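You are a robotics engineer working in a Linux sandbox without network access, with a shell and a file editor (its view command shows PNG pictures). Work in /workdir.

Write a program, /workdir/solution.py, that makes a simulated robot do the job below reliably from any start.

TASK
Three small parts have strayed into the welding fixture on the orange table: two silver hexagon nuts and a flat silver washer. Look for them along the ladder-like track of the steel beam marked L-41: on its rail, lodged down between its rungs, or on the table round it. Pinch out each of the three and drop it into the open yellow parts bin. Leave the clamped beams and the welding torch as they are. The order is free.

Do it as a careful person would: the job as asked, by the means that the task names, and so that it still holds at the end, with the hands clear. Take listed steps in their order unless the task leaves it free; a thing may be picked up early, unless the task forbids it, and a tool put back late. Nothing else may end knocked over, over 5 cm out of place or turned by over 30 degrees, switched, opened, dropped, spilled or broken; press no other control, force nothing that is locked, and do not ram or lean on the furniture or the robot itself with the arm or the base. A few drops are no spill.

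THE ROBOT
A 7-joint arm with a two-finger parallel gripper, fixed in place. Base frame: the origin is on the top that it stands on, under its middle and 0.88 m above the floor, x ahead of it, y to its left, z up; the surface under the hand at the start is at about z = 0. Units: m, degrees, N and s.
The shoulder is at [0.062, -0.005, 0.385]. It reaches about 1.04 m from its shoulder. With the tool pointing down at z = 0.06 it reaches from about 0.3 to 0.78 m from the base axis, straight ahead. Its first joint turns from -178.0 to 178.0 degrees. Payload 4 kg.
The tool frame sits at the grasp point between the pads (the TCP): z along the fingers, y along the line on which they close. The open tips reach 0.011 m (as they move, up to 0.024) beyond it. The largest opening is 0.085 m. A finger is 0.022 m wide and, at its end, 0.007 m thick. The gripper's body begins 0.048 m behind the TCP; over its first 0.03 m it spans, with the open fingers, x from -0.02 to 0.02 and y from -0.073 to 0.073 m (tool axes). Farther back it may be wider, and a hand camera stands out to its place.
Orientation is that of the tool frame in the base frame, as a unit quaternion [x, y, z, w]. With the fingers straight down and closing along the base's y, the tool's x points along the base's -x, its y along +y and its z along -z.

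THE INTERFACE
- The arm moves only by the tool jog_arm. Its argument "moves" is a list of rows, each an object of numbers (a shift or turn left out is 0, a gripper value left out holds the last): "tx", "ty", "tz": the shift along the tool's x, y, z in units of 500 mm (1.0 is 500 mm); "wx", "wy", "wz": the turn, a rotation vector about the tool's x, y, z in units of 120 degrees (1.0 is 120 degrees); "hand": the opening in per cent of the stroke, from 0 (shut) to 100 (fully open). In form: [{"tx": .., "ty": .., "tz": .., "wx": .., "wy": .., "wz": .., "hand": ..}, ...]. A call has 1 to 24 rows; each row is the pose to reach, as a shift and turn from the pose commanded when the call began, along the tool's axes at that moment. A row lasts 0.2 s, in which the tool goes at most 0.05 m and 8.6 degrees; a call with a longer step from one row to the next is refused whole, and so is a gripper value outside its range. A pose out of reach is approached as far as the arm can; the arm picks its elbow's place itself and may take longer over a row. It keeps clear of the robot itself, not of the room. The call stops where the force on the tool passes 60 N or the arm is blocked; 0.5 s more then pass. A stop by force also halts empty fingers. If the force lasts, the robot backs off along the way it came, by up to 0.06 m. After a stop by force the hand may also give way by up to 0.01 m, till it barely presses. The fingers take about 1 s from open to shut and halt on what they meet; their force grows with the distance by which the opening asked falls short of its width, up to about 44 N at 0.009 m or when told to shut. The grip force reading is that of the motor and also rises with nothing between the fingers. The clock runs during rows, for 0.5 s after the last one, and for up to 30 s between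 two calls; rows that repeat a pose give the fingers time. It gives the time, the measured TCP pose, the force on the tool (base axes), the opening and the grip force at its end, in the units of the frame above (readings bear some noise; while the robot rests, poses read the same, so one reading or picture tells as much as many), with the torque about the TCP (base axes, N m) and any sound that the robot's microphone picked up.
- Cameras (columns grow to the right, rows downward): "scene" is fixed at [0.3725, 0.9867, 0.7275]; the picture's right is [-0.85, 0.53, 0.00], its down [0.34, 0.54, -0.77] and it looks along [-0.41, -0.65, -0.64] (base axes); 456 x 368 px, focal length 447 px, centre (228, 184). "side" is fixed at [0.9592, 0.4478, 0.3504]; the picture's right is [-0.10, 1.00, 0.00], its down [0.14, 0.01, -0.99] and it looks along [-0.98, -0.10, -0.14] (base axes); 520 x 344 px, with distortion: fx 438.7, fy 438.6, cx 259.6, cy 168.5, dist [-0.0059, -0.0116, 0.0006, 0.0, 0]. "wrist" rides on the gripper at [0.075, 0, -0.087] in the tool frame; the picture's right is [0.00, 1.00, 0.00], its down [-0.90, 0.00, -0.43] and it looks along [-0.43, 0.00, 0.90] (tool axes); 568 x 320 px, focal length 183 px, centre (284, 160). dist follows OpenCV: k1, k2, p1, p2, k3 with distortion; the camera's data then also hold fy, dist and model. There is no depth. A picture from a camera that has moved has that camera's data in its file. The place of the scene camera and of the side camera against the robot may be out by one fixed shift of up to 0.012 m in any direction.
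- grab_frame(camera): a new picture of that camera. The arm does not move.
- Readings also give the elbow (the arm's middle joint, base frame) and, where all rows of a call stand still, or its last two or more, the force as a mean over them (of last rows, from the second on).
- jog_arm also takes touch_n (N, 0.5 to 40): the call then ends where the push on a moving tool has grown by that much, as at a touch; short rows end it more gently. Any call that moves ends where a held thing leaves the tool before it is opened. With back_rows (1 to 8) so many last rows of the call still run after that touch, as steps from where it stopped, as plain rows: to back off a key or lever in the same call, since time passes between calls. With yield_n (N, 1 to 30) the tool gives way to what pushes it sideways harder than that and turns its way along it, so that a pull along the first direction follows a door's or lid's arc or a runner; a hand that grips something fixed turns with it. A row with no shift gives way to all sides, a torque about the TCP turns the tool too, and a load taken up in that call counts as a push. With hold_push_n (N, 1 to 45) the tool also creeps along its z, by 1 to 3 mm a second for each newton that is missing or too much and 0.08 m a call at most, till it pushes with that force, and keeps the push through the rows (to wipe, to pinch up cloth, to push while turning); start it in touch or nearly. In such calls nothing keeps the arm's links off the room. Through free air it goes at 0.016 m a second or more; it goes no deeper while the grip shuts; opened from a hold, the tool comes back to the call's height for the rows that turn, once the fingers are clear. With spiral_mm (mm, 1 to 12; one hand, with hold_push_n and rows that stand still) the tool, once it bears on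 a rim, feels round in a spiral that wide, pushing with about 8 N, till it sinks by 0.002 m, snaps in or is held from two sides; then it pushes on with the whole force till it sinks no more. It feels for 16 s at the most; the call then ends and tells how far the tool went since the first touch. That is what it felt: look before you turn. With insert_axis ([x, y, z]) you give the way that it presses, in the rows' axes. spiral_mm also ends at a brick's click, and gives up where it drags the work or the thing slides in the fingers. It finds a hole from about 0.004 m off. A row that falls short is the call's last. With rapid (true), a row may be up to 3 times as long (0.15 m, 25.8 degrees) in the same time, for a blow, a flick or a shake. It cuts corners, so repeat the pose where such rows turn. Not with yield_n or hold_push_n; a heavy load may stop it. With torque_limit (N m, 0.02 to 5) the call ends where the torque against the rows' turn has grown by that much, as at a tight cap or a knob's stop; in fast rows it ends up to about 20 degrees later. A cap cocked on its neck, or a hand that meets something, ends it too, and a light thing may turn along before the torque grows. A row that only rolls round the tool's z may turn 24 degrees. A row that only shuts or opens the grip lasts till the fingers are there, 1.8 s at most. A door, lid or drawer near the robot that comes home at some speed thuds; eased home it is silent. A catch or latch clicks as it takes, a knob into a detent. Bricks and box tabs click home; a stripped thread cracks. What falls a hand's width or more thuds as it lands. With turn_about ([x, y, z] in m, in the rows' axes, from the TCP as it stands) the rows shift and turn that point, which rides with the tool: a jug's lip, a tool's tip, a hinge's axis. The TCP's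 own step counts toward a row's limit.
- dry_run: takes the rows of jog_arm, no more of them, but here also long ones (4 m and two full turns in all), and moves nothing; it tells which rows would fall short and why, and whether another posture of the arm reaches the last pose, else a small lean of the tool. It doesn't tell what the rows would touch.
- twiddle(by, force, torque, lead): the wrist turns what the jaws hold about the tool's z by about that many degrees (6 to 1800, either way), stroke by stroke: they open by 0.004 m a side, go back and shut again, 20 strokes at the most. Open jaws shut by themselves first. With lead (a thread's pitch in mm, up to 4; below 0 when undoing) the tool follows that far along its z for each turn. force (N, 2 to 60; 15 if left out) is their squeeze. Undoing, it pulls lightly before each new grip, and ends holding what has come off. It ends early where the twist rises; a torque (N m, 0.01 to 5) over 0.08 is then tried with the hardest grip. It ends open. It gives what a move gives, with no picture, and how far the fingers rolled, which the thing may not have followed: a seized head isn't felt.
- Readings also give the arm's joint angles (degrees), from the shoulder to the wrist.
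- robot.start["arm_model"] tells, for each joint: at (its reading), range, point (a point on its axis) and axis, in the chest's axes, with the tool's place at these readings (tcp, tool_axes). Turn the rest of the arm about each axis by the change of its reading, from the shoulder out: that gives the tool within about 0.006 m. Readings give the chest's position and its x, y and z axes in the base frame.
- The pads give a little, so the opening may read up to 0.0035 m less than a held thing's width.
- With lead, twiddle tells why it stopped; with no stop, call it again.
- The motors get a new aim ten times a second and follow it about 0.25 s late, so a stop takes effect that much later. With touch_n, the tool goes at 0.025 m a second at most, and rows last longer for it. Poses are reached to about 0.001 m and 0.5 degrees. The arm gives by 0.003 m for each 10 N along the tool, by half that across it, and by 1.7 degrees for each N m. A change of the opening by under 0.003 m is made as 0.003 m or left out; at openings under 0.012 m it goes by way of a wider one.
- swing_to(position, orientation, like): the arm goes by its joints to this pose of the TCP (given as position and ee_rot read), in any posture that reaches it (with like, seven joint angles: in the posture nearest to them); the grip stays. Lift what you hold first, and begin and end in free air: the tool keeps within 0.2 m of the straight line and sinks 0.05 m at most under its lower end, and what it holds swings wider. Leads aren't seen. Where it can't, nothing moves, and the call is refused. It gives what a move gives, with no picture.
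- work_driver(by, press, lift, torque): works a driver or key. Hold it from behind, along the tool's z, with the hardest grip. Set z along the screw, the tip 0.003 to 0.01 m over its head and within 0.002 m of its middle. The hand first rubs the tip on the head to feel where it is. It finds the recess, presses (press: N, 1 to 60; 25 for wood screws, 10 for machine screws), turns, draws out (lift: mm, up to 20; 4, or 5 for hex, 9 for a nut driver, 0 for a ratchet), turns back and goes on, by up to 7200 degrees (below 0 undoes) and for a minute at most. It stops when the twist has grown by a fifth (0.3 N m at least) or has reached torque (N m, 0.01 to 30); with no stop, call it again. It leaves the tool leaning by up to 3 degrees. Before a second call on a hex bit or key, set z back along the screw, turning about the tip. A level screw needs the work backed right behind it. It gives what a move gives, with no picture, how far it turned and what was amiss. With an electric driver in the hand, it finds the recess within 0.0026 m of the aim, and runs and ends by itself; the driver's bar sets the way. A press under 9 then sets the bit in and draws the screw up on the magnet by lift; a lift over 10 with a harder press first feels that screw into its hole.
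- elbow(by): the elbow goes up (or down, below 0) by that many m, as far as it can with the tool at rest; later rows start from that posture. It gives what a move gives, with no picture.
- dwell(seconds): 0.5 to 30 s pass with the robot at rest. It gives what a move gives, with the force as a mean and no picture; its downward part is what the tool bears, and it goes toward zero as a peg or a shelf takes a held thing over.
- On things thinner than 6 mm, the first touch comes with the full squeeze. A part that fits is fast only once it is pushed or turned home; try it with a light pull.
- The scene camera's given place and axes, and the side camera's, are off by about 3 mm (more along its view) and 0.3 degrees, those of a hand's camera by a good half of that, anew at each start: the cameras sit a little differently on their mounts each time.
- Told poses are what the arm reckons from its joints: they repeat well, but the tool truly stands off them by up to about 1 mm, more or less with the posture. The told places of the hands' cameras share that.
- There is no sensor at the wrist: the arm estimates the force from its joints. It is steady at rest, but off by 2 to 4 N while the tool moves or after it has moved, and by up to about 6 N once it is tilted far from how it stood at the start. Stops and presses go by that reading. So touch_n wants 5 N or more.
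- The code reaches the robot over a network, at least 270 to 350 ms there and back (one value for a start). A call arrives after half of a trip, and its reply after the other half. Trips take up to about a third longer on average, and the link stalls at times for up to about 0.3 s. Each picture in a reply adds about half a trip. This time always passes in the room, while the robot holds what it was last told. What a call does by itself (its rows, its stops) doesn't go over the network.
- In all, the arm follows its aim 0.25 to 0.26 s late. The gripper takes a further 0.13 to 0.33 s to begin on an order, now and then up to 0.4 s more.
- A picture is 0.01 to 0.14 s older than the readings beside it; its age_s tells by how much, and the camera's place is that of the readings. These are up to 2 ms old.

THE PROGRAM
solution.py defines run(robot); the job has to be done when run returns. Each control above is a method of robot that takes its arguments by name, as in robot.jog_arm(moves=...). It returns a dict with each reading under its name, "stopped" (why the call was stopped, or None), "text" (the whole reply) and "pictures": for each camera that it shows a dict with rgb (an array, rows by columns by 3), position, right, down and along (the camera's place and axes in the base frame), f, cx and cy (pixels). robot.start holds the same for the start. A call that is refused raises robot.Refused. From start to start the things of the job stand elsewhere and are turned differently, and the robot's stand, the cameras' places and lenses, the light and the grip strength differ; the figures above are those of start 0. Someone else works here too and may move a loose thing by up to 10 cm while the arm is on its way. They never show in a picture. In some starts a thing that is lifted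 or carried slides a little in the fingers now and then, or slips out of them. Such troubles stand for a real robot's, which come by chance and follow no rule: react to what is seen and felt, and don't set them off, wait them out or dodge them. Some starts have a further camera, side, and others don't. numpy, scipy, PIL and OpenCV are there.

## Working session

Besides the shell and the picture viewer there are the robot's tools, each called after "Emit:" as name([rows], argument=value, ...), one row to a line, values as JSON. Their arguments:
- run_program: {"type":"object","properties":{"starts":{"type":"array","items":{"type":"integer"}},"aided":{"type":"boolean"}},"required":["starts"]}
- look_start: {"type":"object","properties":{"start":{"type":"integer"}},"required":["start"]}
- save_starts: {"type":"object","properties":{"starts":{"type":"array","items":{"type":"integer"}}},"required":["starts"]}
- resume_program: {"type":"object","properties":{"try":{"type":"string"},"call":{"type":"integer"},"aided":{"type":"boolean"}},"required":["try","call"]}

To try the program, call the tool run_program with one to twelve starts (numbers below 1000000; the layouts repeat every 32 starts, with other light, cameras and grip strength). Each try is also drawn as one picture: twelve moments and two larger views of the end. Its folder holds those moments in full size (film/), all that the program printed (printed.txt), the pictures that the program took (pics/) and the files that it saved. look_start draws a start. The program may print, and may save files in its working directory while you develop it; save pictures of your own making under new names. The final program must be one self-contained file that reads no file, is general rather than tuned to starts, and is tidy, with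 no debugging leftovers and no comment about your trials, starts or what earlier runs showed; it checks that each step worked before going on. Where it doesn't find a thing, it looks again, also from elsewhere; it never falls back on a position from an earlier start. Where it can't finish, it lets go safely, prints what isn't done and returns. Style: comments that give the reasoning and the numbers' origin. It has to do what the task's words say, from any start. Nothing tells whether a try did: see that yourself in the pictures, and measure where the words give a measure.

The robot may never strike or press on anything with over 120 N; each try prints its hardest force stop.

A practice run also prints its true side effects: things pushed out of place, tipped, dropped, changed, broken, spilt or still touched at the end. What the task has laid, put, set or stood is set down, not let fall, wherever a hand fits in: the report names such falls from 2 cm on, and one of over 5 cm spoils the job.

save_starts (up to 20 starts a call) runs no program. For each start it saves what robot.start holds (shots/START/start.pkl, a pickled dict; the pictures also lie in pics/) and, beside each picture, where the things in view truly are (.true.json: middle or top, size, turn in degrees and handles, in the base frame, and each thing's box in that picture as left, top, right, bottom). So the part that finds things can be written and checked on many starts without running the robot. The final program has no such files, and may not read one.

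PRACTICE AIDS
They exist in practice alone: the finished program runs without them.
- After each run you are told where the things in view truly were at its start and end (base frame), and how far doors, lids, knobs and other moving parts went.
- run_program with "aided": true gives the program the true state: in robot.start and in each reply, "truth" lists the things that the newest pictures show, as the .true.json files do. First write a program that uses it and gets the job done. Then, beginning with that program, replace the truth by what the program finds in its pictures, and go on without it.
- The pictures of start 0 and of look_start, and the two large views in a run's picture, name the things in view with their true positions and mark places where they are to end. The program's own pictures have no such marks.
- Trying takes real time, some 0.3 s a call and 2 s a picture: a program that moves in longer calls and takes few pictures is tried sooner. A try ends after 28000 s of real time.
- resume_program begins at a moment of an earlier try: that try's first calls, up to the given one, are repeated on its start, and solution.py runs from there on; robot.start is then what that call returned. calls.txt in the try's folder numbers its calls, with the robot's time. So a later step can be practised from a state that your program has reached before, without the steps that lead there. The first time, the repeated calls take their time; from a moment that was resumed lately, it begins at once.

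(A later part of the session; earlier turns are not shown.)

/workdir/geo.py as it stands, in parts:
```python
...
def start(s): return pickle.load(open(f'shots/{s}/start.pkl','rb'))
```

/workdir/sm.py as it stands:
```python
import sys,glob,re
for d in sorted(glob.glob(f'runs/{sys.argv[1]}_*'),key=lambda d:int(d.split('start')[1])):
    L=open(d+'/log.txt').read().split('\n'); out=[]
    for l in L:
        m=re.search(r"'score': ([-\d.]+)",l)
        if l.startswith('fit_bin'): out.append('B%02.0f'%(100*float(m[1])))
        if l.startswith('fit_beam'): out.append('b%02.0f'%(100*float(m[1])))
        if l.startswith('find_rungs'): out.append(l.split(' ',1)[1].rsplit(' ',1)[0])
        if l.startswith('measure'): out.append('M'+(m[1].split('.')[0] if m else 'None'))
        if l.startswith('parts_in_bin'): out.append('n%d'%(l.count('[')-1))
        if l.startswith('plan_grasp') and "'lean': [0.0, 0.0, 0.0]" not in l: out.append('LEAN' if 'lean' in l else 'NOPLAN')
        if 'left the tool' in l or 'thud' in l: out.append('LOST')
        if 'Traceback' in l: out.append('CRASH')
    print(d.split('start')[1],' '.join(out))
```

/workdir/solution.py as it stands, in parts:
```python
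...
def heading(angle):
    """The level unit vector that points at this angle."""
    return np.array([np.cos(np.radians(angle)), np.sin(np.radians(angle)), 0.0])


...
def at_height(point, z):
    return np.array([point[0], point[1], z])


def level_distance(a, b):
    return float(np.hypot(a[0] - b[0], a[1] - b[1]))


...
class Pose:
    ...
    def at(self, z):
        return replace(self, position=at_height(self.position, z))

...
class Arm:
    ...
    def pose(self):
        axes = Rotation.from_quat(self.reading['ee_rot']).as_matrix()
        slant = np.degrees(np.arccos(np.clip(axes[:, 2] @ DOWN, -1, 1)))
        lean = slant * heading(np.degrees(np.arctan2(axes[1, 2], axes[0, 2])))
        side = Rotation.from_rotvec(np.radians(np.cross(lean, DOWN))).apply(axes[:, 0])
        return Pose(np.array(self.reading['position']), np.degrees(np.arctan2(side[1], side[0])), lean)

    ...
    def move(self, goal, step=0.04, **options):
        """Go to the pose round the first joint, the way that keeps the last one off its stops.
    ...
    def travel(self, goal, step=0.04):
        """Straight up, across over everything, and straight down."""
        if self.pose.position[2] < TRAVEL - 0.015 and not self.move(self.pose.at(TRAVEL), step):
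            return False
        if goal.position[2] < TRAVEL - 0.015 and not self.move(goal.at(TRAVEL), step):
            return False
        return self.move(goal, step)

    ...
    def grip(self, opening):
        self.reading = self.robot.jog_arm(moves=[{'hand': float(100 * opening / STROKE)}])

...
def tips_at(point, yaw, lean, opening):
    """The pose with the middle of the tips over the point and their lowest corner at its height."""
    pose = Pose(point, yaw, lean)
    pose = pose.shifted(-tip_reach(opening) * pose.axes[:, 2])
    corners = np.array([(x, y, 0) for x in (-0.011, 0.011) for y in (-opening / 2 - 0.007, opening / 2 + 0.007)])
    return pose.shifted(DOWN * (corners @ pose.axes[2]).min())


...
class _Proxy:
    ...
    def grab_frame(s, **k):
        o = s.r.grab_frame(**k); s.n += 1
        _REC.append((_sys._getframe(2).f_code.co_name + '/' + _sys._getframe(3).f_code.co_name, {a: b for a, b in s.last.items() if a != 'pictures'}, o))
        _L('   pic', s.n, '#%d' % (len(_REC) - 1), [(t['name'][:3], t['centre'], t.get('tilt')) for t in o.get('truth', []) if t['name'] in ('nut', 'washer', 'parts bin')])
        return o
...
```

Emit:
run_program(starts=[1,2,6,9,13,14,18,22,24,26,30,31], aided=true)

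```text
start 1: the program ran to its end; ended at 154 s after 83 calls; force stops 0; side effects: none; picture: runs/012_start1/film.png
truly, at the start (base frame, m): nut middle [0.235, 0.4, 0.004], turned -90.0 degrees; parts bin middle [0.001, 0.617, 0.063], turned -85.0 degrees; nut middle [0.202, 0.565, 0.074], turned -90.0 degrees; washer middle [0.192, 0.265, 0.071], turned -90.0 degrees
truly, at the end (base frame, m): nut middle [0.054, 0.621, 0.012], turned -135.0 degrees; parts bin middle [0.001, 0.617, 0.063], turned -85.0 degrees; nut middle [-0.04, 0.613, 0.008], turned -20.0 degrees; washer middle [0.0, 0.616, 0.005], turned 5.0 degrees; steel beam workpiece middle [0.222, 0.415, 0.045], turned -90.0 degrees; side pusher pad middle [0.307, 0.165, 0.05], slid to 0.001 (shut -0.022, open 0.003); steel beam workpiece middle [0.572, 0.415, 0.045], turned -90.0 degrees
truly, parts that move: side pusher pad slides from -22 (shut) to 3 (open) mm: 1 at the start, 1 to 1 on the way, 1 at the end; toggle clamp arm turns from -3 (shut) to 78 (open) degrees: -0.1 at the start, -0.1 to -0.1 on the way, -0.1 at the end; clamp piston rod slides from -4 (shut) to 50 (open) mm: -0.1 at the start, -0.1 to -0.1 on the way, -0.1 at the end
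The nut slipped out of the fingers.
The nut slipped out of the fingers.
Done: both nuts and the washer lie in the bin.

start 2: the program ran to its end; ended at 188 s after 101 calls; force stops 0; side effects: none; picture: runs/012_start2/film.png
truly, at the start (base frame, m): nut middle [0.235, 0.45, 0.004], turned -90.0 degrees; parts bin middle [-0.008, 0.767, 0.063], turned -144.0 degrees; nut middle [0.202, 0.615, 0.074], turned -90.0 degrees; washer middle [0.192, 0.315, 0.071], turned -90.0 degrees; steel beam workpiece middle [0.222, 0.465, 0.045], turned -90.0 degrees; side pusher pad middle [0.307, 0.215, 0.05], slid to 0.001 (shut -0.022, open 0.003); side pusher pad middle [0.307, 0.675, 0.05], slid to 0.001 (shut -0.022, open 0.003)
truly, at the end (base frame, m): nut middle [0.026, 0.826, 0.012], turned -35.0 degrees; parts bin middle [-0.008, 0.767, 0.063], turned -144.0 degrees; nut middle [0.014, 0.752, 0.008], turned 113.0 degrees; washer middle [-0.035, 0.776, 0.005], turned 127.0 degrees; clamp piston rod middle [0.04, 1.045, 0.088], slid to -0.0001 (shut -0.004, open 0.05); toggle clamp arm middle [0.131, 1.045, 0.133], turned to -0.1 degrees (shut -3.0, open 78.0); side pusher pad middle [0.307, 0.675, 0.05], slid to 0.001 (shut -0.022, open 0.003); steel beam workpiece middle [0.222, 0.465, 0.045], turned -90.0 degrees
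truly, parts that move: side pusher pad slides from -22 (shut) to 3 (open) mm: 1 at the start, 1 to 1 on the way, 1 at the end; clamp piston rod slides from -4 (shut) to 50 (open) mm: -0.1 at the start, -0.1 to -0.1 on the way, -0.1 at the end; toggle clamp arm turns from -3 (shut) to 78 (open) degrees: -0.1 at the start, -0.1 to -0.1 on the way, -0.1 at the end
The nut slipped out of the fingers.
The jaws found no nut.
Done: both nuts and the washer lie in the bin.

start 6: the program ran to its end; ended at 162 s after 87 calls; force stops 0; side effects: none; picture: runs/012_start6/film.png
truly, at the start (base frame, m): nut middle [0.235, 0.4, 0.004], turned -90.0 degrees; parts bin middle [0.004, 0.781, 0.063], turned -175.0 degrees; nut middle [0.202, 0.565, 0.074], turned -90.0 degrees; washer middle [0.192, 0.265, 0.071], turned -90.0 degrees; side pusher pad middle [0.307, 0.165, 0.05], slid to 0.001 (shut -0.022, open 0.003); steel beam workpiece middle [0.221, 0.415, 0.045], turned -90.0 degrees; steel beam workpiece middle [0.571, 0.415, 0.045], turned -90.0 degrees
truly, at the end (base frame, m): nut middle [0.022, 0.805, 0.008], turned -52.0 degrees; parts bin middle [0.004, 0.781, 0.063], turned -175.0 degrees; nut middle [0.025, 0.753, 0.012], turned 168.0 degrees; washer middle [-0.015, 0.802, 0.005], turned 94.0 degrees; steel beam workpiece middle [0.221, 0.415, 0.045], turned -90.0 degrees; side pusher pad middle [0.307, 0.625, 0.05], slid to 0.001 (shut -0.022, open 0.003); side pusher pad middle [0.307, 0.165, 0.05], slid to 0.001 (shut -0.022, open 0.003); steel beam workpiece middle [0.571, 0.415, 0.045], turned -90.0 degrees
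truly, parts that move: side pusher pad slides from -22 (shut) to 3 (open) mm: 1 at the start, 1 to 1 on the way, 1 at the end; clamp piston rod slides from -4 (shut) to 50 (open) mm: -0.1 at the start, -0.1 to -0.1 on the way, -0.1 at the end; toggle clamp arm turns from -3 (shut) to 78 (open) degrees: -0.1 at the start, -0.1 to -0.1 on the way, -0.1 at the end; side pusher valve lever turns from -50 (shut) to 50 (open) degrees: 50 at the start, 50 to 50 on the way, 50 at the end
Done: both nuts and the washer lie in the bin.

start 9: the program ran to its end; ended at 283 s after 162 calls; force stops 0; side effects: none; picture: runs/012_start9/film.png
truly, at the start (base frame, m): nut middle [0.235, 0.4, 0.004], turned -90.0 degrees; parts bin middle [0.006, 0.544, 0.063], turned 72.0 degrees; nut middle [0.202, 0.565, 0.074], turned -90.0 degrees; washer middle [0.192, 0.265, 0.071], turned -90.0 degrees; steel beam workpiece middle [0.572, 0.415, 0.045], turned -90.0 degrees; side pusher pad middle [0.307, 0.165, 0.05], slid to 0.001 (shut -0.022, open 0.003); side pusher pad middle [0.657, 0.165, 0.05], slid to 0.001 (shut -0.022, open 0.003); steel beam workpiece middle [0.222, 0.415, 0.045], turned -90.0 degrees
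truly, at the end (base frame, m): nut middle [0.229, 0.389, 0.008], turned 3.0 degrees; parts bin middle [0.006, 0.544, 0.063], turned 72.0 degrees; nut middle [0.043, 0.529, 0.008], turned -19.0 degrees; washer middle [0.002, 0.547, 0.005], turned -18.0 degrees; side pusher pad middle [0.307, 0.165, 0.05], slid to 0.001 (shut -0.022, open 0.003); steel beam workpiece middle [0.222, 0.415, 0.045], turned -90.0 degrees; welding torch trigger middle [0.38, 0.025, 0.017], slid to -0.0 (shut 0.0, open 0.004); welding torch middle [0.369, -0.013, 0.016], turned -50.0 degrees; steel beam workpiece middle [0.572, 0.415, 0.045], turned -90.0 degrees; side pusher pad middle [0.657, 0.165, 0.05], slid to 0.001 (shut -0.022, open 0.003); welding torch nozzle middle [0.334, -0.153, 0.016], turned -50.0 degrees; side pusher pad middle [0.307, 0.625, 0.05], slid to 0.001 (shut -0.022, open 0.003)
truly, parts that move: side pusher pad slides from -22 (shut) to 3 (open) mm: 1 at the start, 1 to 1 on the way, 1 at the end; toggle clamp arm turns from -3 (shut) to 78 (open) degrees: -0.1 at the start, -0.1 to -0.1 on the way, -0.1 at the end; clamp piston rod slides from -4 (shut) to 50 (open) mm: -0.1 at the start, -0.1 to -0.1 on the way, -0.1 at the end; welding torch trigger slides from 0 (shut) to 4 (open) mm: -0 at the start, -0 to -0 on the way, -0 at the end; side pusher valve lever turns from -50 (shut) to 50 (open) degrees: 50 at the start, 50 to 50 on the way, 50 at the end; toggle clamp arm turns from -3 (shut) to 78 (open) degrees: -0.1 at the start, -0.1 to -0.1 on the way, -0.1 at the end; toggle clamp arm turns from -3 (shut) to 78 (open) degrees: -0.1 at the start, -0.1 to -0.1 on the way, -0.1 at the end
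The nut slipped out of the fingers.
Not done: 2 of the 3 parts were seen in the bin, 2 let go in it.

start 13: the program ran to its end; ended at 195 s after 104 calls; force stops 0; side effects: none; picture: runs/012_start13/film.png
truly, at the start (base frame, m): nut middle [0.235, 0.4, 0.004], turned -90.0 degrees; parts bin middle [0.006, 0.625, 0.063], turned 32.0 degrees; nut middle [0.202, 0.565, 0.074], turned -90.0 degrees; washer middle [0.192, 0.265, 0.071], turned -90.0 degrees; steel beam workpiece middle [0.222, 0.415, 0.045], turned -90.0 degrees; side pusher pad middle [0.307, 0.165, 0.05], slid to 0.001 (shut -0.022, open 0.003); side pusher pad middle [0.307, 0.625, 0.05], slid to 0.001 (shut -0.022, open 0.003)
truly, at the end (base frame, m): nut middle [-0.047, 0.701, 0.012], turned -15.0 degrees; parts bin middle [0.006, 0.625, 0.063], turned 32.0 degrees; nut middle [0.029, 0.591, 0.008], turned 125.0 degrees; washer middle [0.006, 0.623, 0.005], turned 122.0 degrees; steel beam workpiece middle [0.222, 0.415, 0.045], turned -90.0 degrees; side pusher pad middle [0.307, 0.625, 0.05], slid to 0.001 (shut -0.022, open 0.003); side pusher pad middle [0.307, 0.165, 0.05], slid to 0.001 (shut -0.022, open 0.003); steel beam workpiece middle [0.572, 0.415, 0.045], turned -90.0 degrees
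truly, parts that move: side pusher pad slides from -22 (shut) to 3 (open) mm: 1 at the start, 1 to 1 on the way, 1 at the end; toggle clamp arm turns from -3 (shut) to 78 (open) degrees: -0.1 at the start, -0.1 to -0.1 on the way, -0.1 at the end; clamp piston rod slides from -4 (shut) to 50 (open) mm: -0.1 at the start, -0.1 to -0.1 on the way, -0.1 at the end; welding torch trigger slides from 0 (shut) to 4 (open) mm: -0 at the start, -0 to -0 on the way, -0 at the end
The jaws found no nut.
Done: both nuts and the washer lie in the bin.

start 14: the program ran to its end; ended at 149 s after 84 calls; force stops 0; side effects: none; picture: runs/012_start14/film.png
truly, at the start (base frame, m): nut middle [0.235, 0.4, 0.004], turned -90.0 degrees; parts bin middle [0.007, 0.54, 0.063], turned -176.0 degrees; nut middle [0.202, 0.565, 0.074], turned -90.0 degrees; washer middle [0.192, 0.265, 0.071], turned -90.0 degrees; steel beam workpiece middle [0.222, 0.415, 0.045], turned -90.0 degrees
truly, at the end (base frame, m): nut middle [-0.019, 0.591, 0.008], turned -77.0 degrees; parts bin middle [0.007, 0.54, 0.063], turned -176.0 degrees; nut middle [0.004, 0.577, 0.008], turned -86.0 degrees; washer middle [0.003, 0.538, 0.005], turned -87.0 degrees; steel beam workpiece middle [0.222, 0.415, 0.045], turned -90.0 degrees; side pusher pad middle [0.307, 0.625, 0.05], slid to 0.001 (shut -0.022, open 0.003)
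truly, parts that move: side pusher pad slides from -22 (shut) to 3 (open) mm: 1 at the start, 1 to 1 on the way, 1 at the end; toggle clamp arm turns from -3 (shut) to 78 (open) degrees: -0.1 at the start, -0.1 to -0.1 on the way, -0.1 at the end; clamp piston rod slides from -4 (shut) to 50 (open) mm: -0.1 at the start, -0.1 to -0.1 on the way, -0.1 at the end; side pusher valve lever turns from -50 (shut) to 50 (open) degrees: 50 at the start, 50 to 50 on the way, 50 at the end
Done: both nuts and the washer lie in the bin.

start 18: the program ran to its end; ended at 151 s after 78 calls; force stops 0; side effects: none; picture: runs/012_start18/film.png
truly, at the start (base frame, m): nut middle [0.235, 0.45, 0.004], turned -90.0 degrees; parts bin middle [0.02, 0.641, 0.063], turned -25.0 degrees; nut middle [0.202, 0.615, 0.074], turned -90.0 degrees; washer middle [0.192, 0.315, 0.071], turned -90.0 degrees
truly, at the end (base frame, m): nut middle [-0.007, 0.595, 0.012], turned -26.0 degrees; parts bin middle [0.02, 0.641, 0.063], turned -25.0 degrees; nut middle [0.058, 0.621, 0.008], turned -27.0 degrees; washer middle [0.017, 0.642, 0.005], turned 66.0 degrees; steel beam workpiece middle [0.222, 0.465, 0.045], turned -90.0 degrees; side pusher pad middle [0.307, 0.675, 0.05], slid to 0.001 (shut -0.022, open 0.003); clamp piston rod middle [0.04, 1.045, 0.088], slid to -0.0001 (shut -0.004, open 0.05)
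truly, parts that move: side pusher pad slides from -22 (shut) to 3 (open) mm: 1 at the start, 1 to 1 on the way, 1 at the end; clamp piston rod slides from -4 (shut) to 50 (open) mm: -0.1 at the start, -0.1 to -0.1 on the way, -0.1 at the end; toggle clamp arm turns from -3 (shut) to 78 (open) degrees: -0.1 at the start, -0.1 to -0.1 on the way, -0.1 at the end; welding torch trigger slides from 0 (shut) to 4 (open) mm: -0 at the start, -0 to -0 on the way, -0 at the end; side pusher valve lever turns from -50 (shut) to 50 (open) degrees: 50 at the start, 50 to 50 on the way, 50 at the end
The nut slipped out of the fingers.
Done: both nuts and the washer lie in the bin.

start 22: the program ran to its end; ended at 195 s after 112 calls; force stops 0; side effects: none; picture: runs/012_start22/film.png
truly, at the start (base frame, m): nut middle [0.235, 0.45, 0.004], turned -90.0 degrees; parts bin middle [-0.008, 0.751, 0.063], turned -151.0 degrees; nut middle [0.202, 0.615, 0.074], turned -90.0 degrees; washer middle [0.192, 0.315, 0.071], turned -90.0 degrees; side pusher pad middle [0.307, 0.215, 0.05], slid to 0.001 (shut -0.022, open 0.003); steel beam workpiece middle [0.222, 0.465, 0.045], turned -90.0 degrees
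truly, at the end (base frame, m): nut middle [-0.037, 0.796, 0.012], turned -177.0 degrees; parts bin middle [-0.008, 0.751, 0.063], turned -151.0 degrees; nut middle [-0.006, 0.779, 0.012], turned -105.0 degrees; washer middle [-0.033, 0.762, 0.005], turned 132.0 degrees; clamp piston rod middle [0.04, 1.045, 0.088], slid to -0.0001 (shut -0.004, open 0.05); toggle clamp arm middle [0.131, 1.045, 0.133], turned to -0.1 degrees (shut -3.0, open 78.0); steel beam workpiece middle [0.222, 0.465, 0.045], turned -90.0 degrees; side pusher pad middle [0.307, 0.675, 0.05], slid to 0.001 (shut -0.022, open 0.003)
truly, parts that move: side pusher pad slides from -22 (shut) to 3 (open) mm: 1 at the start, 1 to 1 on the way, 1 at the end; clamp piston rod slides from -4 (shut) to 50 (open) mm: -0.1 at the start, -0.1 to -0.1 on the way, -0.1 at the end; toggle clamp arm turns from -3 (shut) to 78 (open) degrees: -0.1 at the start, -0.1 to -0.1 on the way, -0.1 at the end; welding torch trigger slides from 0 (shut) to 4 (open) mm: -0 at the start, -0 to -0 on the way, -0 at the end; side pusher valve lever turns from -50 (shut) to 50 (open) degrees: 50 at the start, 50 to 50 on the way, 50 at the end
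The jaws found no washer.
Done: both nuts and the washer lie in the bin.

start 24: the program ran to its end; ended at 170 s after 92 calls; force stops 0; side effects: none; picture: runs/012_start24/film.png
truly, at the start (base frame, m): nut middle [0.4, -0.235, 0.004], turned 180.0 degrees; parts bin middle [0.725, 0.035, 0.063], turned -81.0 degrees; nut middle [0.565, -0.202, 0.074], turned 180.0 degrees; washer middle [0.265, -0.192, 0.071], turned 180.0 degrees
truly, at the end (base frame, m): nut middle [0.727, -0.032, 0.008], turned -175.0 degrees; parts bin middle [0.688, -0.017, 0.063], turned -85.0 degrees; nut middle [0.647, -0.022, 0.008], turned 5.0 degrees; washer middle [0.687, -0.02, 0.005], turned 5.0 degrees; steel beam workpiece middle [0.415, -0.222, 0.045], turned 180.0 degrees; side pusher pad middle [0.165, -0.307, 0.05], slid to 0.001 (shut -0.022, open 0.003); steel beam workpiece middle [0.415, -0.572, 0.045], turned 180.0 degrees
truly, parts that move: toggle clamp arm turns from -3 (shut) to 78 (open) degrees: -0.1 at the start, -0.1 to -0.1 on the way, -0.1 at the end; side pusher pad slides from -22 (shut) to 3 (open) mm: 1 at the start, 1 to 1 on the way, 1 at the end; clamp piston rod slides from -4 (shut) to 50 (open) mm: -0.1 at the start, -0.1 to -0.1 on the way, -0.1 at the end; welding torch trigger slides from 0 (shut) to 4 (open) mm: -0 at the start, -0 to -0 on the way, -0 at the end; side pusher valve lever turns from -50 (shut) to 50 (open) degrees: 50 at the start, 50 to 50 on the way, 50 at the end
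Done: both nuts and the washer lie in the bin.

start 26: the program ran to its end; ended at 173 s after 92 calls; force stops 0; side effects: none; picture: runs/012_start26/film.png
truly, at the start (base frame, m): nut middle [0.235, 0.4, 0.004], turned -90.0 degrees; parts bin middle [0.007, 0.743, 0.063], turned 179.0 degrees; nut middle [0.202, 0.565, 0.074], turned -90.0 degrees; washer middle [0.192, 0.265, 0.071], turned -90.0 degrees; side pusher pad middle [0.307, 0.165, 0.05], slid to 0.001 (shut -0.022, open 0.003); steel beam workpiece middle [0.572, 0.415, 0.045], turned -90.0 degrees; steel beam workpiece middle [0.222, 0.415, 0.045], turned -90.0 degrees
truly, at the end (base frame, m): nut middle [-0.01, 0.681, 0.008], turned 89.0 degrees; parts bin middle [-0.029, 0.661, 0.063], turned 177.0 degrees; nut middle [-0.026, 0.704, 0.008], turned -93.0 degrees; washer middle [-0.029, 0.663, 0.005], turned -93.0 degrees; clamp piston rod middle [0.04, 0.995, 0.088], slid to -0.0001 (shut -0.004, open 0.05); toggle clamp arm middle [0.131, 0.995, 0.133], turned to -0.1 degrees (shut -3.0, open 78.0); steel beam workpiece middle [0.222, 0.415, 0.045], turned -90.0 degrees
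truly, parts that move: side pusher pad slides from -22 (shut) to 3 (open) mm: 1 at the start, 1 to 1 on the way, 1 at the end; clamp piston rod slides from -4 (shut) to 50 (open) mm: -0.1 at the start, -0.1 to -0.1 on the way, -0.1 at the end; toggle clamp arm turns from -3 (shut) to 78 (open) degrees: -0.1 at the start, -0.1 to -0.1 on the way, -0.1 at the end
Done: both nuts and the washer lie in the bin.

start 30: the program ran to its end; ended at 172 s after 85 calls; force stops 0; side effects: none; picture: runs/012_start30/film.png
truly, at the start (base frame, m): nut middle [0.4, -0.235, 0.004], turned -180.0 degrees; parts bin middle [0.803, 0.03, 0.063], turned 81.0 degrees; nut middle [0.565, -0.202, 0.074], turned -180.0 degrees; washer middle [0.265, -0.192, 0.071], turned -180.0 degrees; steel beam workpiece middle [0.415, -0.571, 0.045], turned -180.0 degrees; side pusher pad middle [0.165, -0.307, 0.05], slid to 0.001 (shut -0.022, open 0.003); steel beam workpiece middle [0.415, -0.221, 0.045], turned -180.0 degrees; side pusher pad middle [0.165, -0.657, 0.05], slid to 0.001 (shut -0.022, open 0.003); side pusher pad middle [0.625, -0.307, 0.05], slid to 0.001 (shut -0.022, open 0.003)
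truly, at the end (base frame, m): nut middle [0.794, 0.093, 0.008], turned -14.0 degrees; parts bin middle [0.803, 0.03, 0.063], turned 81.0 degrees; nut middle [0.8, 0.012, 0.008], turned 169.0 degrees; washer middle [0.823, 0.027, 0.005], turned -8.0 degrees; toggle clamp arm middle [0.995, -0.131, 0.133], turned to -0.1 degrees (shut -3.0, open 78.0); clamp piston rod middle [0.995, -0.04, 0.088], slid to -0.0001 (shut -0.004, open 0.05); side pusher pad middle [0.625, -0.307, 0.05], slid to 0.001 (shut -0.022, open 0.003)
truly, parts that move: side pusher pad slides from -22 (shut) to 3 (open) mm: 1 at the start, 1 to 1 on the way, 1 at the end; toggle clamp arm turns from -3 (shut) to 78 (open) degrees: -0.1 at the start, -0.1 to -0.1 on the way, -0.1 at the end; clamp piston rod slides from -4 (shut) to 50 (open) mm: -0.1 at the start, -0.1 to -0.1 on the way, -0.1 at the end; toggle clamp arm turns from -3 (shut) to 78 (open) degrees: -0.1 at the start, -0.1 to -0.1 on the way, -0.1 at the end; toggle clamp arm turns from -3 (shut) to 78 (open) degrees: -0.1 at the start, -0.1 to -0.1 on the way, -0.1 at the end; side pusher valve lever turns from -50 (shut) to 50 (open) degrees: 50 at the start, 50 to 50 on the way, 50 at the end; welding torch trigger slides from 0 (shut) to 4 (open) mm: -0 at the start, -0 to -0 on the way, -0 at the end
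Done: both nuts and the washer lie in the bin.

start 31: the program ran to its end; ended at 161 s after 86 calls; force stops 0; side effects: none; picture: runs/012_start31/film.png
truly, at the start (base frame, m): nut middle [0.235, 0.4, 0.004], turned -90.0 degrees; parts bin middle [0.011, 0.736, 0.063], turned -34.0 degrees; nut middle [0.202, 0.565, 0.074], turned -90.0 degrees; washer middle [0.192, 0.265, 0.071], turned -90.0 degrees; steel beam workpiece middle [0.572, 0.415, 0.045], turned -90.0 degrees; side pusher pad middle [0.657, 0.165, 0.05], slid to 0.001 (shut -0.022, open 0.003); side pusher pad middle [0.307, 0.165, 0.05], slid to 0.001 (shut -0.022, open 0.003); welding torch middle [0.369, -0.013, 0.016], turned -50.0 degrees; welding torch trigger middle [0.38, 0.025, 0.017], slid to -0.0 (shut 0.0, open 0.004); steel beam workpiece middle [0.222, 0.415, 0.045], turned -90.0 degrees
truly, at the end (base frame, m): nut middle [0.039, 0.768, 0.008], turned -58.0 degrees; parts bin middle [0.011, 0.736, 0.063], turned -34.0 degrees; nut middle [-0.011, 0.698, 0.008], turned 76.0 degrees; washer middle [0.01, 0.734, 0.005], turned 56.0 degrees; steel beam workpiece middle [0.222, 0.415, 0.045], turned -90.0 degrees; side pusher pad middle [0.307, 0.625, 0.05], slid to 0.001 (shut -0.022, open 0.003); side pusher pad middle [0.307, 0.165, 0.05], slid to 0.001 (shut -0.022, open 0.003); steel beam workpiece middle [0.572, 0.415, 0.045], turned -90.0 degrees
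truly, parts that move: side pusher pad slides from -22 (shut) to 3 (open) mm: 1 at the start, 1 to 1 on the way, 1 at the end; welding torch trigger slides from 0 (shut) to 4 (open) mm: -0 at the start, -0 to -0 on the way, -0 at the end; clamp piston rod slides from -4 (shut) to 50 (open) mm: -0.1 at the start, -0.1 to -0.1 on the way, -0.1 at the end; toggle clamp arm turns from -3 (shut) to 78 (open) degrees: -0.1 at the start, -0.1 to -0.1 on the way, -0.1 at the end; side pusher valve lever turns from -50 (shut) to 50 (open) degrees: 50 at the start, 50 to 50 on the way, 50 at the end
Done: both nuts and the washer lie in the bin.
```

```bash
cd /workdir && python3 sm.py 012; for s in 1 2 9 18; do echo == $s; grep "jog" runs/012_start$s/log.txt | grep -B3 "left the tool\|ened$\|opened" | sed 's/F \[[^]]*\]//; s/\[[-0-9, ]*\] / /; s/ose now lies.*//' | cut -c1-150; done
```

```text
1 B91 b13 b68 B67 B62 B68 n0 b67 M103 b68 B55 B51 B86 n1 M115 B59 B44 LOST B96 n2 M164 b87 [-0.099, 0.071] LEAN LOST B96 n3
2 B85 b15 b67 B80 B60 B80 n0 b66 M85 b66 B55 B39 B77 n1 M183 b87 [-0.099, 0.071] LEAN B44 LOST B78 n2 M106 M117 B47 B39 B77 n3
6 B95 b09 b70 B74 B68 B75 n0 b66 M108 b68 B53 B38 B77 n1 M117 B53 B38 B76 n2 M195 b85 [-0.099, 0.071] LEAN B52 B37 B75 n3
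9 B91 b13 b63 B92 B77 B94 n0 b68 M99 b68 B53 B49 B96 n1 M104 B56 B40 B84 n2 M165 b87 [-0.099, 0.071] LEAN LOST B83 n2
13 B79 b13 b58 B91 B66 B94 n0 b65 M127 b65 B54 B53 B93 n1 M138 M134 B58 B42 B95 n2 M204 b82 [-0.099, 0.071] LEAN B49 B47 B95 n3
14 B87 b10 b72 B82 B74 B81 n0 b60 M117 b67 B55 B51 B97 n1 M125 B60 B50 B97 n2 M203 b80 [-0.099, 0.071] LEAN B65 B42 B97 n3
18 B88 b34 B97 B90 B98 n0 b67 M107 b66 B56 B52 B96 n1 M147 b86 [-0.099, 0.071] LEAN B57 B46 B96 n2 M112 LOST B96 n3
22 B88 b16 b68 B80 B58 B81 n0 b65 M110 b67 LEAN M116 LEAN B56 B41 B78 n1 M195 b86 [-0.1, 0.071] LEAN B51 B42 B80 n2 M118 LEAN B51 B41 B80 n3
24 B96 b10 b44 B96 B79 B96 n0 b67 M119 b66 LEAN B41 B54 B51 B84 n1 M120 LEAN B59 B42 B90 n2 M186 b86 [-0.099, 0.071] LEAN B52 B46 B96 n3
26 B97 b24 b75 B79 B69 B80 n0 b66 M96 b66 LEAN LOST B32 B56 B51 B97 n1 M112 LEAN B57 B50 B97 n2 M147 b85 [-0.1, 0.071] LEAN B51 B46 B97 n3
30 B95 b09 b49 B79 B75 B79 n0 b69 M107 b69 LEAN B54 B36 B82 n1 M116 LEAN B51 B44 B81 n2 M186 b87 [-0.099, 0.071] LEAN B42 B34 B81 n3
31 B91 b15 b66 B74 B57 B74 n0 b66 M114 b68 B55 B53 B78 n1 M116 B61 B44 B97 n2 M171 b86 [-0.1, 0.071] LEAN B50 B44 B74 n3
== 1
   jog 52 3 {}  t 99.2 [0.2012, 0.5661, 0.1743]  0.0189 23.4   
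   jog 53 12 {}  t 102.5 [-0.0397, 0.6146, 0.1752]  0.0189 23.0   
   jog 55 2 {'touch_n': 6}  t 105.7 [-0.0392, 0.613, 0.1347]  0.0189 22.9   
   jog 57 2 {'touch_n': 6}  t 110.2 [-0.0398, 0.6133, 0.0642]  0.0 18.9  ng left the tool; the commanded pose is now the measured one 
--
   jog 74 11 {'touch_n': 5}  t 138.1 [0.2345, 0.4005, 0.0256]  0.0269 0.0  
   jog 75 1 {} 0.0 t 139.7 [0.2347, 0.4, 0.0258]  0.0189 22.9   
   jog 76 5 {}  t 141.5 [0.2347, 0.3987, 0.1746]  0.0189 22.9   
   jog 77 14 {}  t 144.8 [0.0241, 0.6228, 0.1742]  0.0 18.9  ng left the tool; the commanded pose is now the measured one ['heard: thud']
== 2
   jog 56 1 {} 0.0 t 111.8 [0.2354, 0.449, 0.0256]  0.0187 24.8   
   jog 57 5 {}  t 114.4 [0.2356, 0.4474, 0.1744]  0.0187 24.3   
   jog 58 16 {}  t 119.3 [0.0094, 0.7986, 0.1747]  0.0187 24.5   
   jog 60 1 {'touch_n': 6}  t 121.5 [0.0094, 0.7986, 0.1565]  0.0 20.0  ng left the tool; the commanded pose is now the measured one ['heard: thud']
== 9
   jog 74 3 {'touch_n': 8}  t 131.3 [0.2345, 0.3971, 0.0309]  0.0276 0.1   
   jog 75 11 {'touch_n': 5}  t 134.3 [0.2354, 0.3976, 0.0251]  0.0276 0.1  
   jog 76 1 {} 0.0 t 135.9 [0.2344, 0.398, 0.0253]  0.0189 31.1   
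   jog 77 5 {}  t 137.6 [0.2342, 0.3964, 0.1422]  0.0 25.0  ng left the tool; the commanded pose is now the measured one 
== 18
   jog 71 11 {'touch_n': 5}  t 134.6 [0.2015, 0.6165, 0.0936]  0.0275 0.2  
   jog 72 1 {} 0.0 t 136.7 [0.2013, 0.6162, 0.0941]  0.0189 36.5   
   jog 73 3 {}  t 138.2 [0.2011, 0.615, 0.1735]  0.0189 36.4   
   jog 74 20 {}  t 142.7 [0.0446, 0.6178, 0.1748]  0.0 28.8  ng left the tool; the commanded pose is now the measured one ['heard: thud']
```

```bash
cd /workdir && cat > src/x_hold.py <<'E'

def run(robot):
    arm=Arm(robot); out=open('hold.txt','w')
    T=robot.start['truth']
    A=abs([t for t in T if t['name']=='washer'][0]['yaw']+90)<10
    ang=0 if A else -90
    along=heading(ang+90); across=heading(ang)
    def nut(near):
        o=robot.grab_frame(camera='wrist')
        c=[t for t in o['truth'] if t['name']=='nut']
        return min(c,key=lambda t:np.linalg.norm(np.array(t['centre'])-near),default=None)
    home=across*0.187+along*0.50
    n=max([t for t in T if t['name']=='nut'],key=lambda t:t['centre'][2]); p=np.array(n['centre'])
    rng=np.random.default_rng(int(abs(robot.start['position'][0])*1e4))
    conds=[(c,h) for c in ('corner','flat') for h in ('hard','light')]
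    for k,i in enumerate(list(rng.permutation(4))+list(rng.permutation(4))):
        c,h=conds[i]
        for _ in range(2):
            arm.travel(Pose(at_height(p,0.165),ang)); arm.grip(0.027)
            n=nut(p); p=np.array(n['centre'])
            if abs(p[2]-0.074)>0.002 or n['tilt']>5: print('nut off',n['centre'],n['tilt']); return
            base=n['yaw']+90+(30 if c=='flat' else 0)
            yaw=min((base+60*j for j in range(-6,7)),key=lambda y:abs(y-ang))
            g=tips_at(at_height(p,0.07),yaw,np.zeros(3),0.027)
            arm.move(g.at(0.125)); n=nut(p)
            if level_distance(n['centre'],p)<0.002: break
            p=np.array(n['centre'])
        z=g.position[2]
        arm.move(g.at(z+0.006),touch_n=8); arm.move(g.at(z-0.005),step=0.001,touch_n=5)
        w=0.0187 if c=='corner' else 0.016
        arm.grip(0 if h=='hard' else w-0.0018)
        w0,f0=arm.opening,arm.reading['grasp_force']; t0=arm.reading['time']; lost=False; rel=None
        try:
            arm.move(g.at(z+0.02),step=0.03)
            for j in range(8):
                arm.move(Pose(at_height(home+along*(0.09 if j%2 else -0.09),z+0.02),yaw+(20 if j%2 else -20)),step=0.03)
            arm.move(Pose(at_height(home,z+0.02),ang)); n=nut(arm.pose.position); rel=np.round((np.array(n['centre'])-arm.pose.position)*1000,1).tolist(),n['tilt']
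            arm.move(Pose(at_height(home,z+0.002),ang),step=0.01)
        except Slipped: lost=True
        print(c,h,w0,f0,'LOST' if lost else 'ok',round(arm.reading['time']-t0,1),arm.opening,arm.reading['grasp_force'],rel,file=out,flush=True)
        p=at_height(arm.pose.position,0.074)
        arm.grip(0.027); arm.move(arm.pose.at(0.165))
E
cat src/p[0-3]_*.py src/x_hold.py > solution.py
```

```text
(no output)
```

Emit:
run_program(starts=[1,2,6,9,14,18], aided=true)

```text
start 1: the program ran to its end; ended at 267 s after 163 calls; force stops 0; side effects: none; picture: runs/013_start1/film.png
truly, at the start (base frame, m): nut middle [0.235, 0.4, 0.004], turned -90.0 degrees; parts bin middle [0.001, 0.617, 0.063], turned -85.0 degrees; nut middle [0.202, 0.565, 0.074], turned -90.0 degrees; washer middle [0.192, 0.265, 0.071], turned -90.0 degrees
truly, at the end (base frame, m): nut middle [0.235, 0.4, 0.004], turned -90.0 degrees; parts bin middle [0.001, 0.617, 0.063], turned -85.0 degrees; nut middle [0.188, 0.499, 0.074], turned -180.0 degrees; washer middle [0.192, 0.265, 0.071], turned -90.0 degrees; steel beam workpiece middle [0.222, 0.415, 0.045], turned -90.0 degrees; side pusher pad middle [0.307, 0.625, 0.05], slid to 0.001 (shut -0.022, open 0.003); side pusher pad middle [0.307, 0.165, 0.05], slid to 0.001 (shut -0.022, open 0.003); steel beam workpiece middle [0.572, 0.415, 0.045], turned -90.0 degrees
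truly, parts that move: side pusher pad slides from -22 (shut) to 3 (open) mm: 1 at the start, 1 to 1 on the way, 1 at the end; toggle clamp arm turns from -3 (shut) to 78 (open) degrees: -0.1 at the start, -0.1 to -0.1 on the way, -0.1 at the end; clamp piston rod slides from -4 (shut) to 50 (open) mm: -0.1 at the start, -0.1 to -0.1 on the way, -0.1 at the end

start 2: the program ran to its end; ended at 282 s after 172 calls; force stops 0; side effects: none; picture: runs/013_start2/film.png
truly, at the start (base frame, m): nut middle [0.235, 0.45, 0.004], turned -90.0 degrees; parts bin middle [-0.008, 0.767, 0.063], turned -144.0 degrees; nut middle [0.202, 0.615, 0.074], turned -90.0 degrees; washer middle [0.192, 0.315, 0.071], turned -90.0 degrees; steel beam workpiece middle [0.222, 0.465, 0.045], turned -90.0 degrees; side pusher pad middle [0.307, 0.215, 0.05], slid to 0.001 (shut -0.022, open 0.003); side pusher pad middle [0.307, 0.675, 0.05], slid to 0.001 (shut -0.022, open 0.003)
truly, at the end (base frame, m): nut middle [0.235, 0.45, 0.004], turned -90.0 degrees; parts bin middle [-0.008, 0.767, 0.063], turned -144.0 degrees; nut middle [0.187, 0.5, 0.074], turned -122.0 degrees; washer middle [0.192, 0.315, 0.071], turned -90.0 degrees; steel beam workpiece middle [0.222, 0.465, 0.045], turned -90.0 degrees; side pusher pad middle [0.307, 0.675, 0.05], slid to 0.001 (shut -0.022, open 0.003); side pusher pad middle [0.307, 0.215, 0.05], slid to 0.001 (shut -0.022, open 0.003); steel beam workpiece middle [0.572, 0.465, 0.045], turned -90.0 degrees
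truly, parts that move: side pusher pad slides from -22 (shut) to 3 (open) mm: 1 at the start, 1 to 1 on the way, 1 at the end; toggle clamp arm turns from -3 (shut) to 78 (open) degrees: -0.1 at the start, -0.1 to -0.1 on the way, -0.1 at the end; clamp piston rod slides from -4 (shut) to 50 (open) mm: -0.1 at the start, -0.1 to -0.1 on the way, -0.1 at the end

start 6: the program ran to its end; ended at 252 s after 154 calls; force stops 0; side effects: none; picture: runs/013_start6/film.png
truly, at the start (base frame, m): nut middle [0.235, 0.4, 0.004], turned -90.0 degrees; parts bin middle [0.004, 0.781, 0.063], turned -175.0 degrees; nut middle [0.202, 0.565, 0.074], turned -90.0 degrees; washer middle [0.192, 0.265, 0.071], turned -90.0 degrees; side pusher pad middle [0.307, 0.165, 0.05], slid to 0.001 (shut -0.022, open 0.003); steel beam workpiece middle [0.221, 0.415, 0.045], turned -90.0 degrees; steel beam workpiece middle [0.571, 0.415, 0.045], turned -90.0 degrees
truly, at the end (base frame, m): nut middle [0.235, 0.4, 0.004], turned -90.0 degrees; parts bin middle [0.004, 0.781, 0.063], turned -175.0 degrees; nut middle [0.187, 0.501, 0.074], turned -119.0 degrees; washer middle [0.192, 0.265, 0.071], turned -90.0 degrees; steel beam workpiece middle [0.221, 0.415, 0.045], turned -90.0 degrees; side pusher pad middle [0.307, 0.625, 0.05], slid to 0.001 (shut -0.022, open 0.003); side pusher pad middle [0.307, 0.165, 0.05], slid to 0.001 (shut -0.022, open 0.003); steel beam workpiece middle [0.571, 0.415, 0.045], turned -90.0 degrees
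truly, parts that move: side pusher pad slides from -22 (shut) to 3 (open) mm: 1 at the start, 1 to 1 on the way, 1 at the end; toggle clamp arm turns from -3 (shut) to 78 (open) degrees: -0.1 at the start, -0.1 to -0.1 on the way, -0.1 at the end; clamp piston rod slides from -4 (shut) to 50 (open) mm: -0.1 at the start, -0.1 to -0.1 on the way, -0.1 at the end

start 9: the program ran to its end; ended at 270 s after 164 calls; force stops 0; side effects: none; picture: runs/013_start9/film.png
truly, at the start (base frame, m): nut middle [0.235, 0.4, 0.004], turned -90.0 degrees; parts bin middle [0.006, 0.544, 0.063], turned 72.0 degrees; nut middle [0.202, 0.565, 0.074], turned -90.0 degrees; washer middle [0.192, 0.265, 0.071], turned -90.0 degrees; steel beam workpiece middle [0.572, 0.415, 0.045], turned -90.0 degrees; side pusher pad middle [0.307, 0.165, 0.05], slid to 0.001 (shut -0.022, open 0.003); side pusher pad middle [0.657, 0.165, 0.05], slid to 0.001 (shut -0.022, open 0.003); steel beam workpiece middle [0.222, 0.415, 0.045], turned -90.0 degrees
truly, at the end (base frame, m): nut middle [0.235, 0.4, 0.004], turned -90.0 degrees; parts bin middle [0.006, 0.544, 0.063], turned 72.0 degrees; nut middle [0.188, 0.501, 0.074], turned -2.0 degrees; washer middle [0.192, 0.265, 0.071], turned -90.0 degrees; steel beam workpiece middle [0.222, 0.415, 0.045], turned -90.0 degrees; side pusher pad middle [0.307, 0.625, 0.05], slid to 0.001 (shut -0.022, open 0.003); side pusher pad middle [0.307, 0.165, 0.05], slid to 0.001 (shut -0.022, open 0.003); steel beam workpiece middle [0.572, 0.415, 0.045], turned -90.0 degrees
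truly, parts that move: side pusher pad slides from -22 (shut) to 3 (open) mm: 1 at the start, 1 to 1 on the way, 1 at the end; toggle clamp arm turns from -3 (shut) to 78 (open) degrees: -0.1 at the start, -0.1 to -0.1 on the way, -0.1 at the end; welding torch trigger slides from 0 (shut) to 4 (open) mm: -0 at the start, -0 to -0 on the way, -0 at the end; clamp piston rod slides from -4 (shut) to 50 (open) mm: -0.1 at the start, -0.1 to -0.1 on the way, -0.1 at the end

start 14: the program ran to its end; ended at 302 s after 177 calls; force stops 0; side effects: none; picture: runs/013_start14/film.png
truly, at the start (base frame, m): nut middle [0.235, 0.4, 0.004], turned -90.0 degrees; parts bin middle [0.007, 0.54, 0.063], turned -176.0 degrees; nut middle [0.202, 0.565, 0.074], turned -90.0 degrees; washer middle [0.192, 0.265, 0.071], turned -90.0 degrees; steel beam workpiece middle [0.222, 0.415, 0.045], turned -90.0 degrees
truly, at the end (base frame, m): nut middle [0.235, 0.4, 0.004], turned -90.0 degrees; parts bin middle [0.007, 0.54, 0.063], turned -176.0 degrees; nut middle [0.188, 0.501, 0.074], turned 90.0 degrees; washer middle [0.192, 0.265, 0.071], turned -90.0 degrees; steel beam workpiece middle [0.222, 0.415, 0.045], turned -90.0 degrees; side pusher pad middle [0.307, 0.625, 0.05], slid to 0.001 (shut -0.022, open 0.003); side pusher pad middle [0.307, 0.165, 0.05], slid to 0.001 (shut -0.022, open 0.003)
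truly, parts that move: side pusher pad slides from -22 (shut) to 3 (open) mm: 1 at the start, 1 to 1 on the way, 1 at the end; toggle clamp arm turns from -3 (shut) to 78 (open) degrees: -0.1 at the start, -0.1 to -0.1 on the way, -0.1 at the end

start 18: the program ran to its end; ended at 287 s after 171 calls; force stops 0; side effects: none; picture: runs/013_start18/film.png
truly, at the start (base frame, m): nut middle [0.235, 0.45, 0.004], turned -90.0 degrees; parts bin middle [0.02, 0.641, 0.063], turned -25.0 degrees; nut middle [0.202, 0.615, 0.074], turned -90.0 degrees; washer middle [0.192, 0.315, 0.071], turned -90.0 degrees
truly, at the end (base frame, m): nut middle [0.235, 0.45, 0.004], turned -90.0 degrees; parts bin middle [0.02, 0.641, 0.063], turned -25.0 degrees; nut middle [0.188, 0.501, 0.074], turned -30.0 degrees; washer middle [0.192, 0.315, 0.071], turned -90.0 degrees; steel beam workpiece middle [0.222, 0.465, 0.045], turned -90.0 degrees; side pusher pad middle [0.307, 0.675, 0.05], slid to 0.001 (shut -0.022, open 0.003); side pusher pad middle [0.307, 0.215, 0.05], slid to 0.001 (shut -0.022, open 0.003); steel beam workpiece middle [0.572, 0.465, 0.045], turned -90.0 degrees
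truly, parts that move: side pusher pad slides from -22 (shut) to 3 (open) mm: 1 at the start, 1 to 1 on the way, 1 at the end; toggle clamp arm turns from -3 (shut) to 78 (open) degrees: -0.1 at the start, -0.1 to -0.1 on the way, -0.1 at the end; welding torch trigger slides from 0 (shut) to 4 (open) mm: -0 at the start, -0 to -0 on the way, -0 at the end
```

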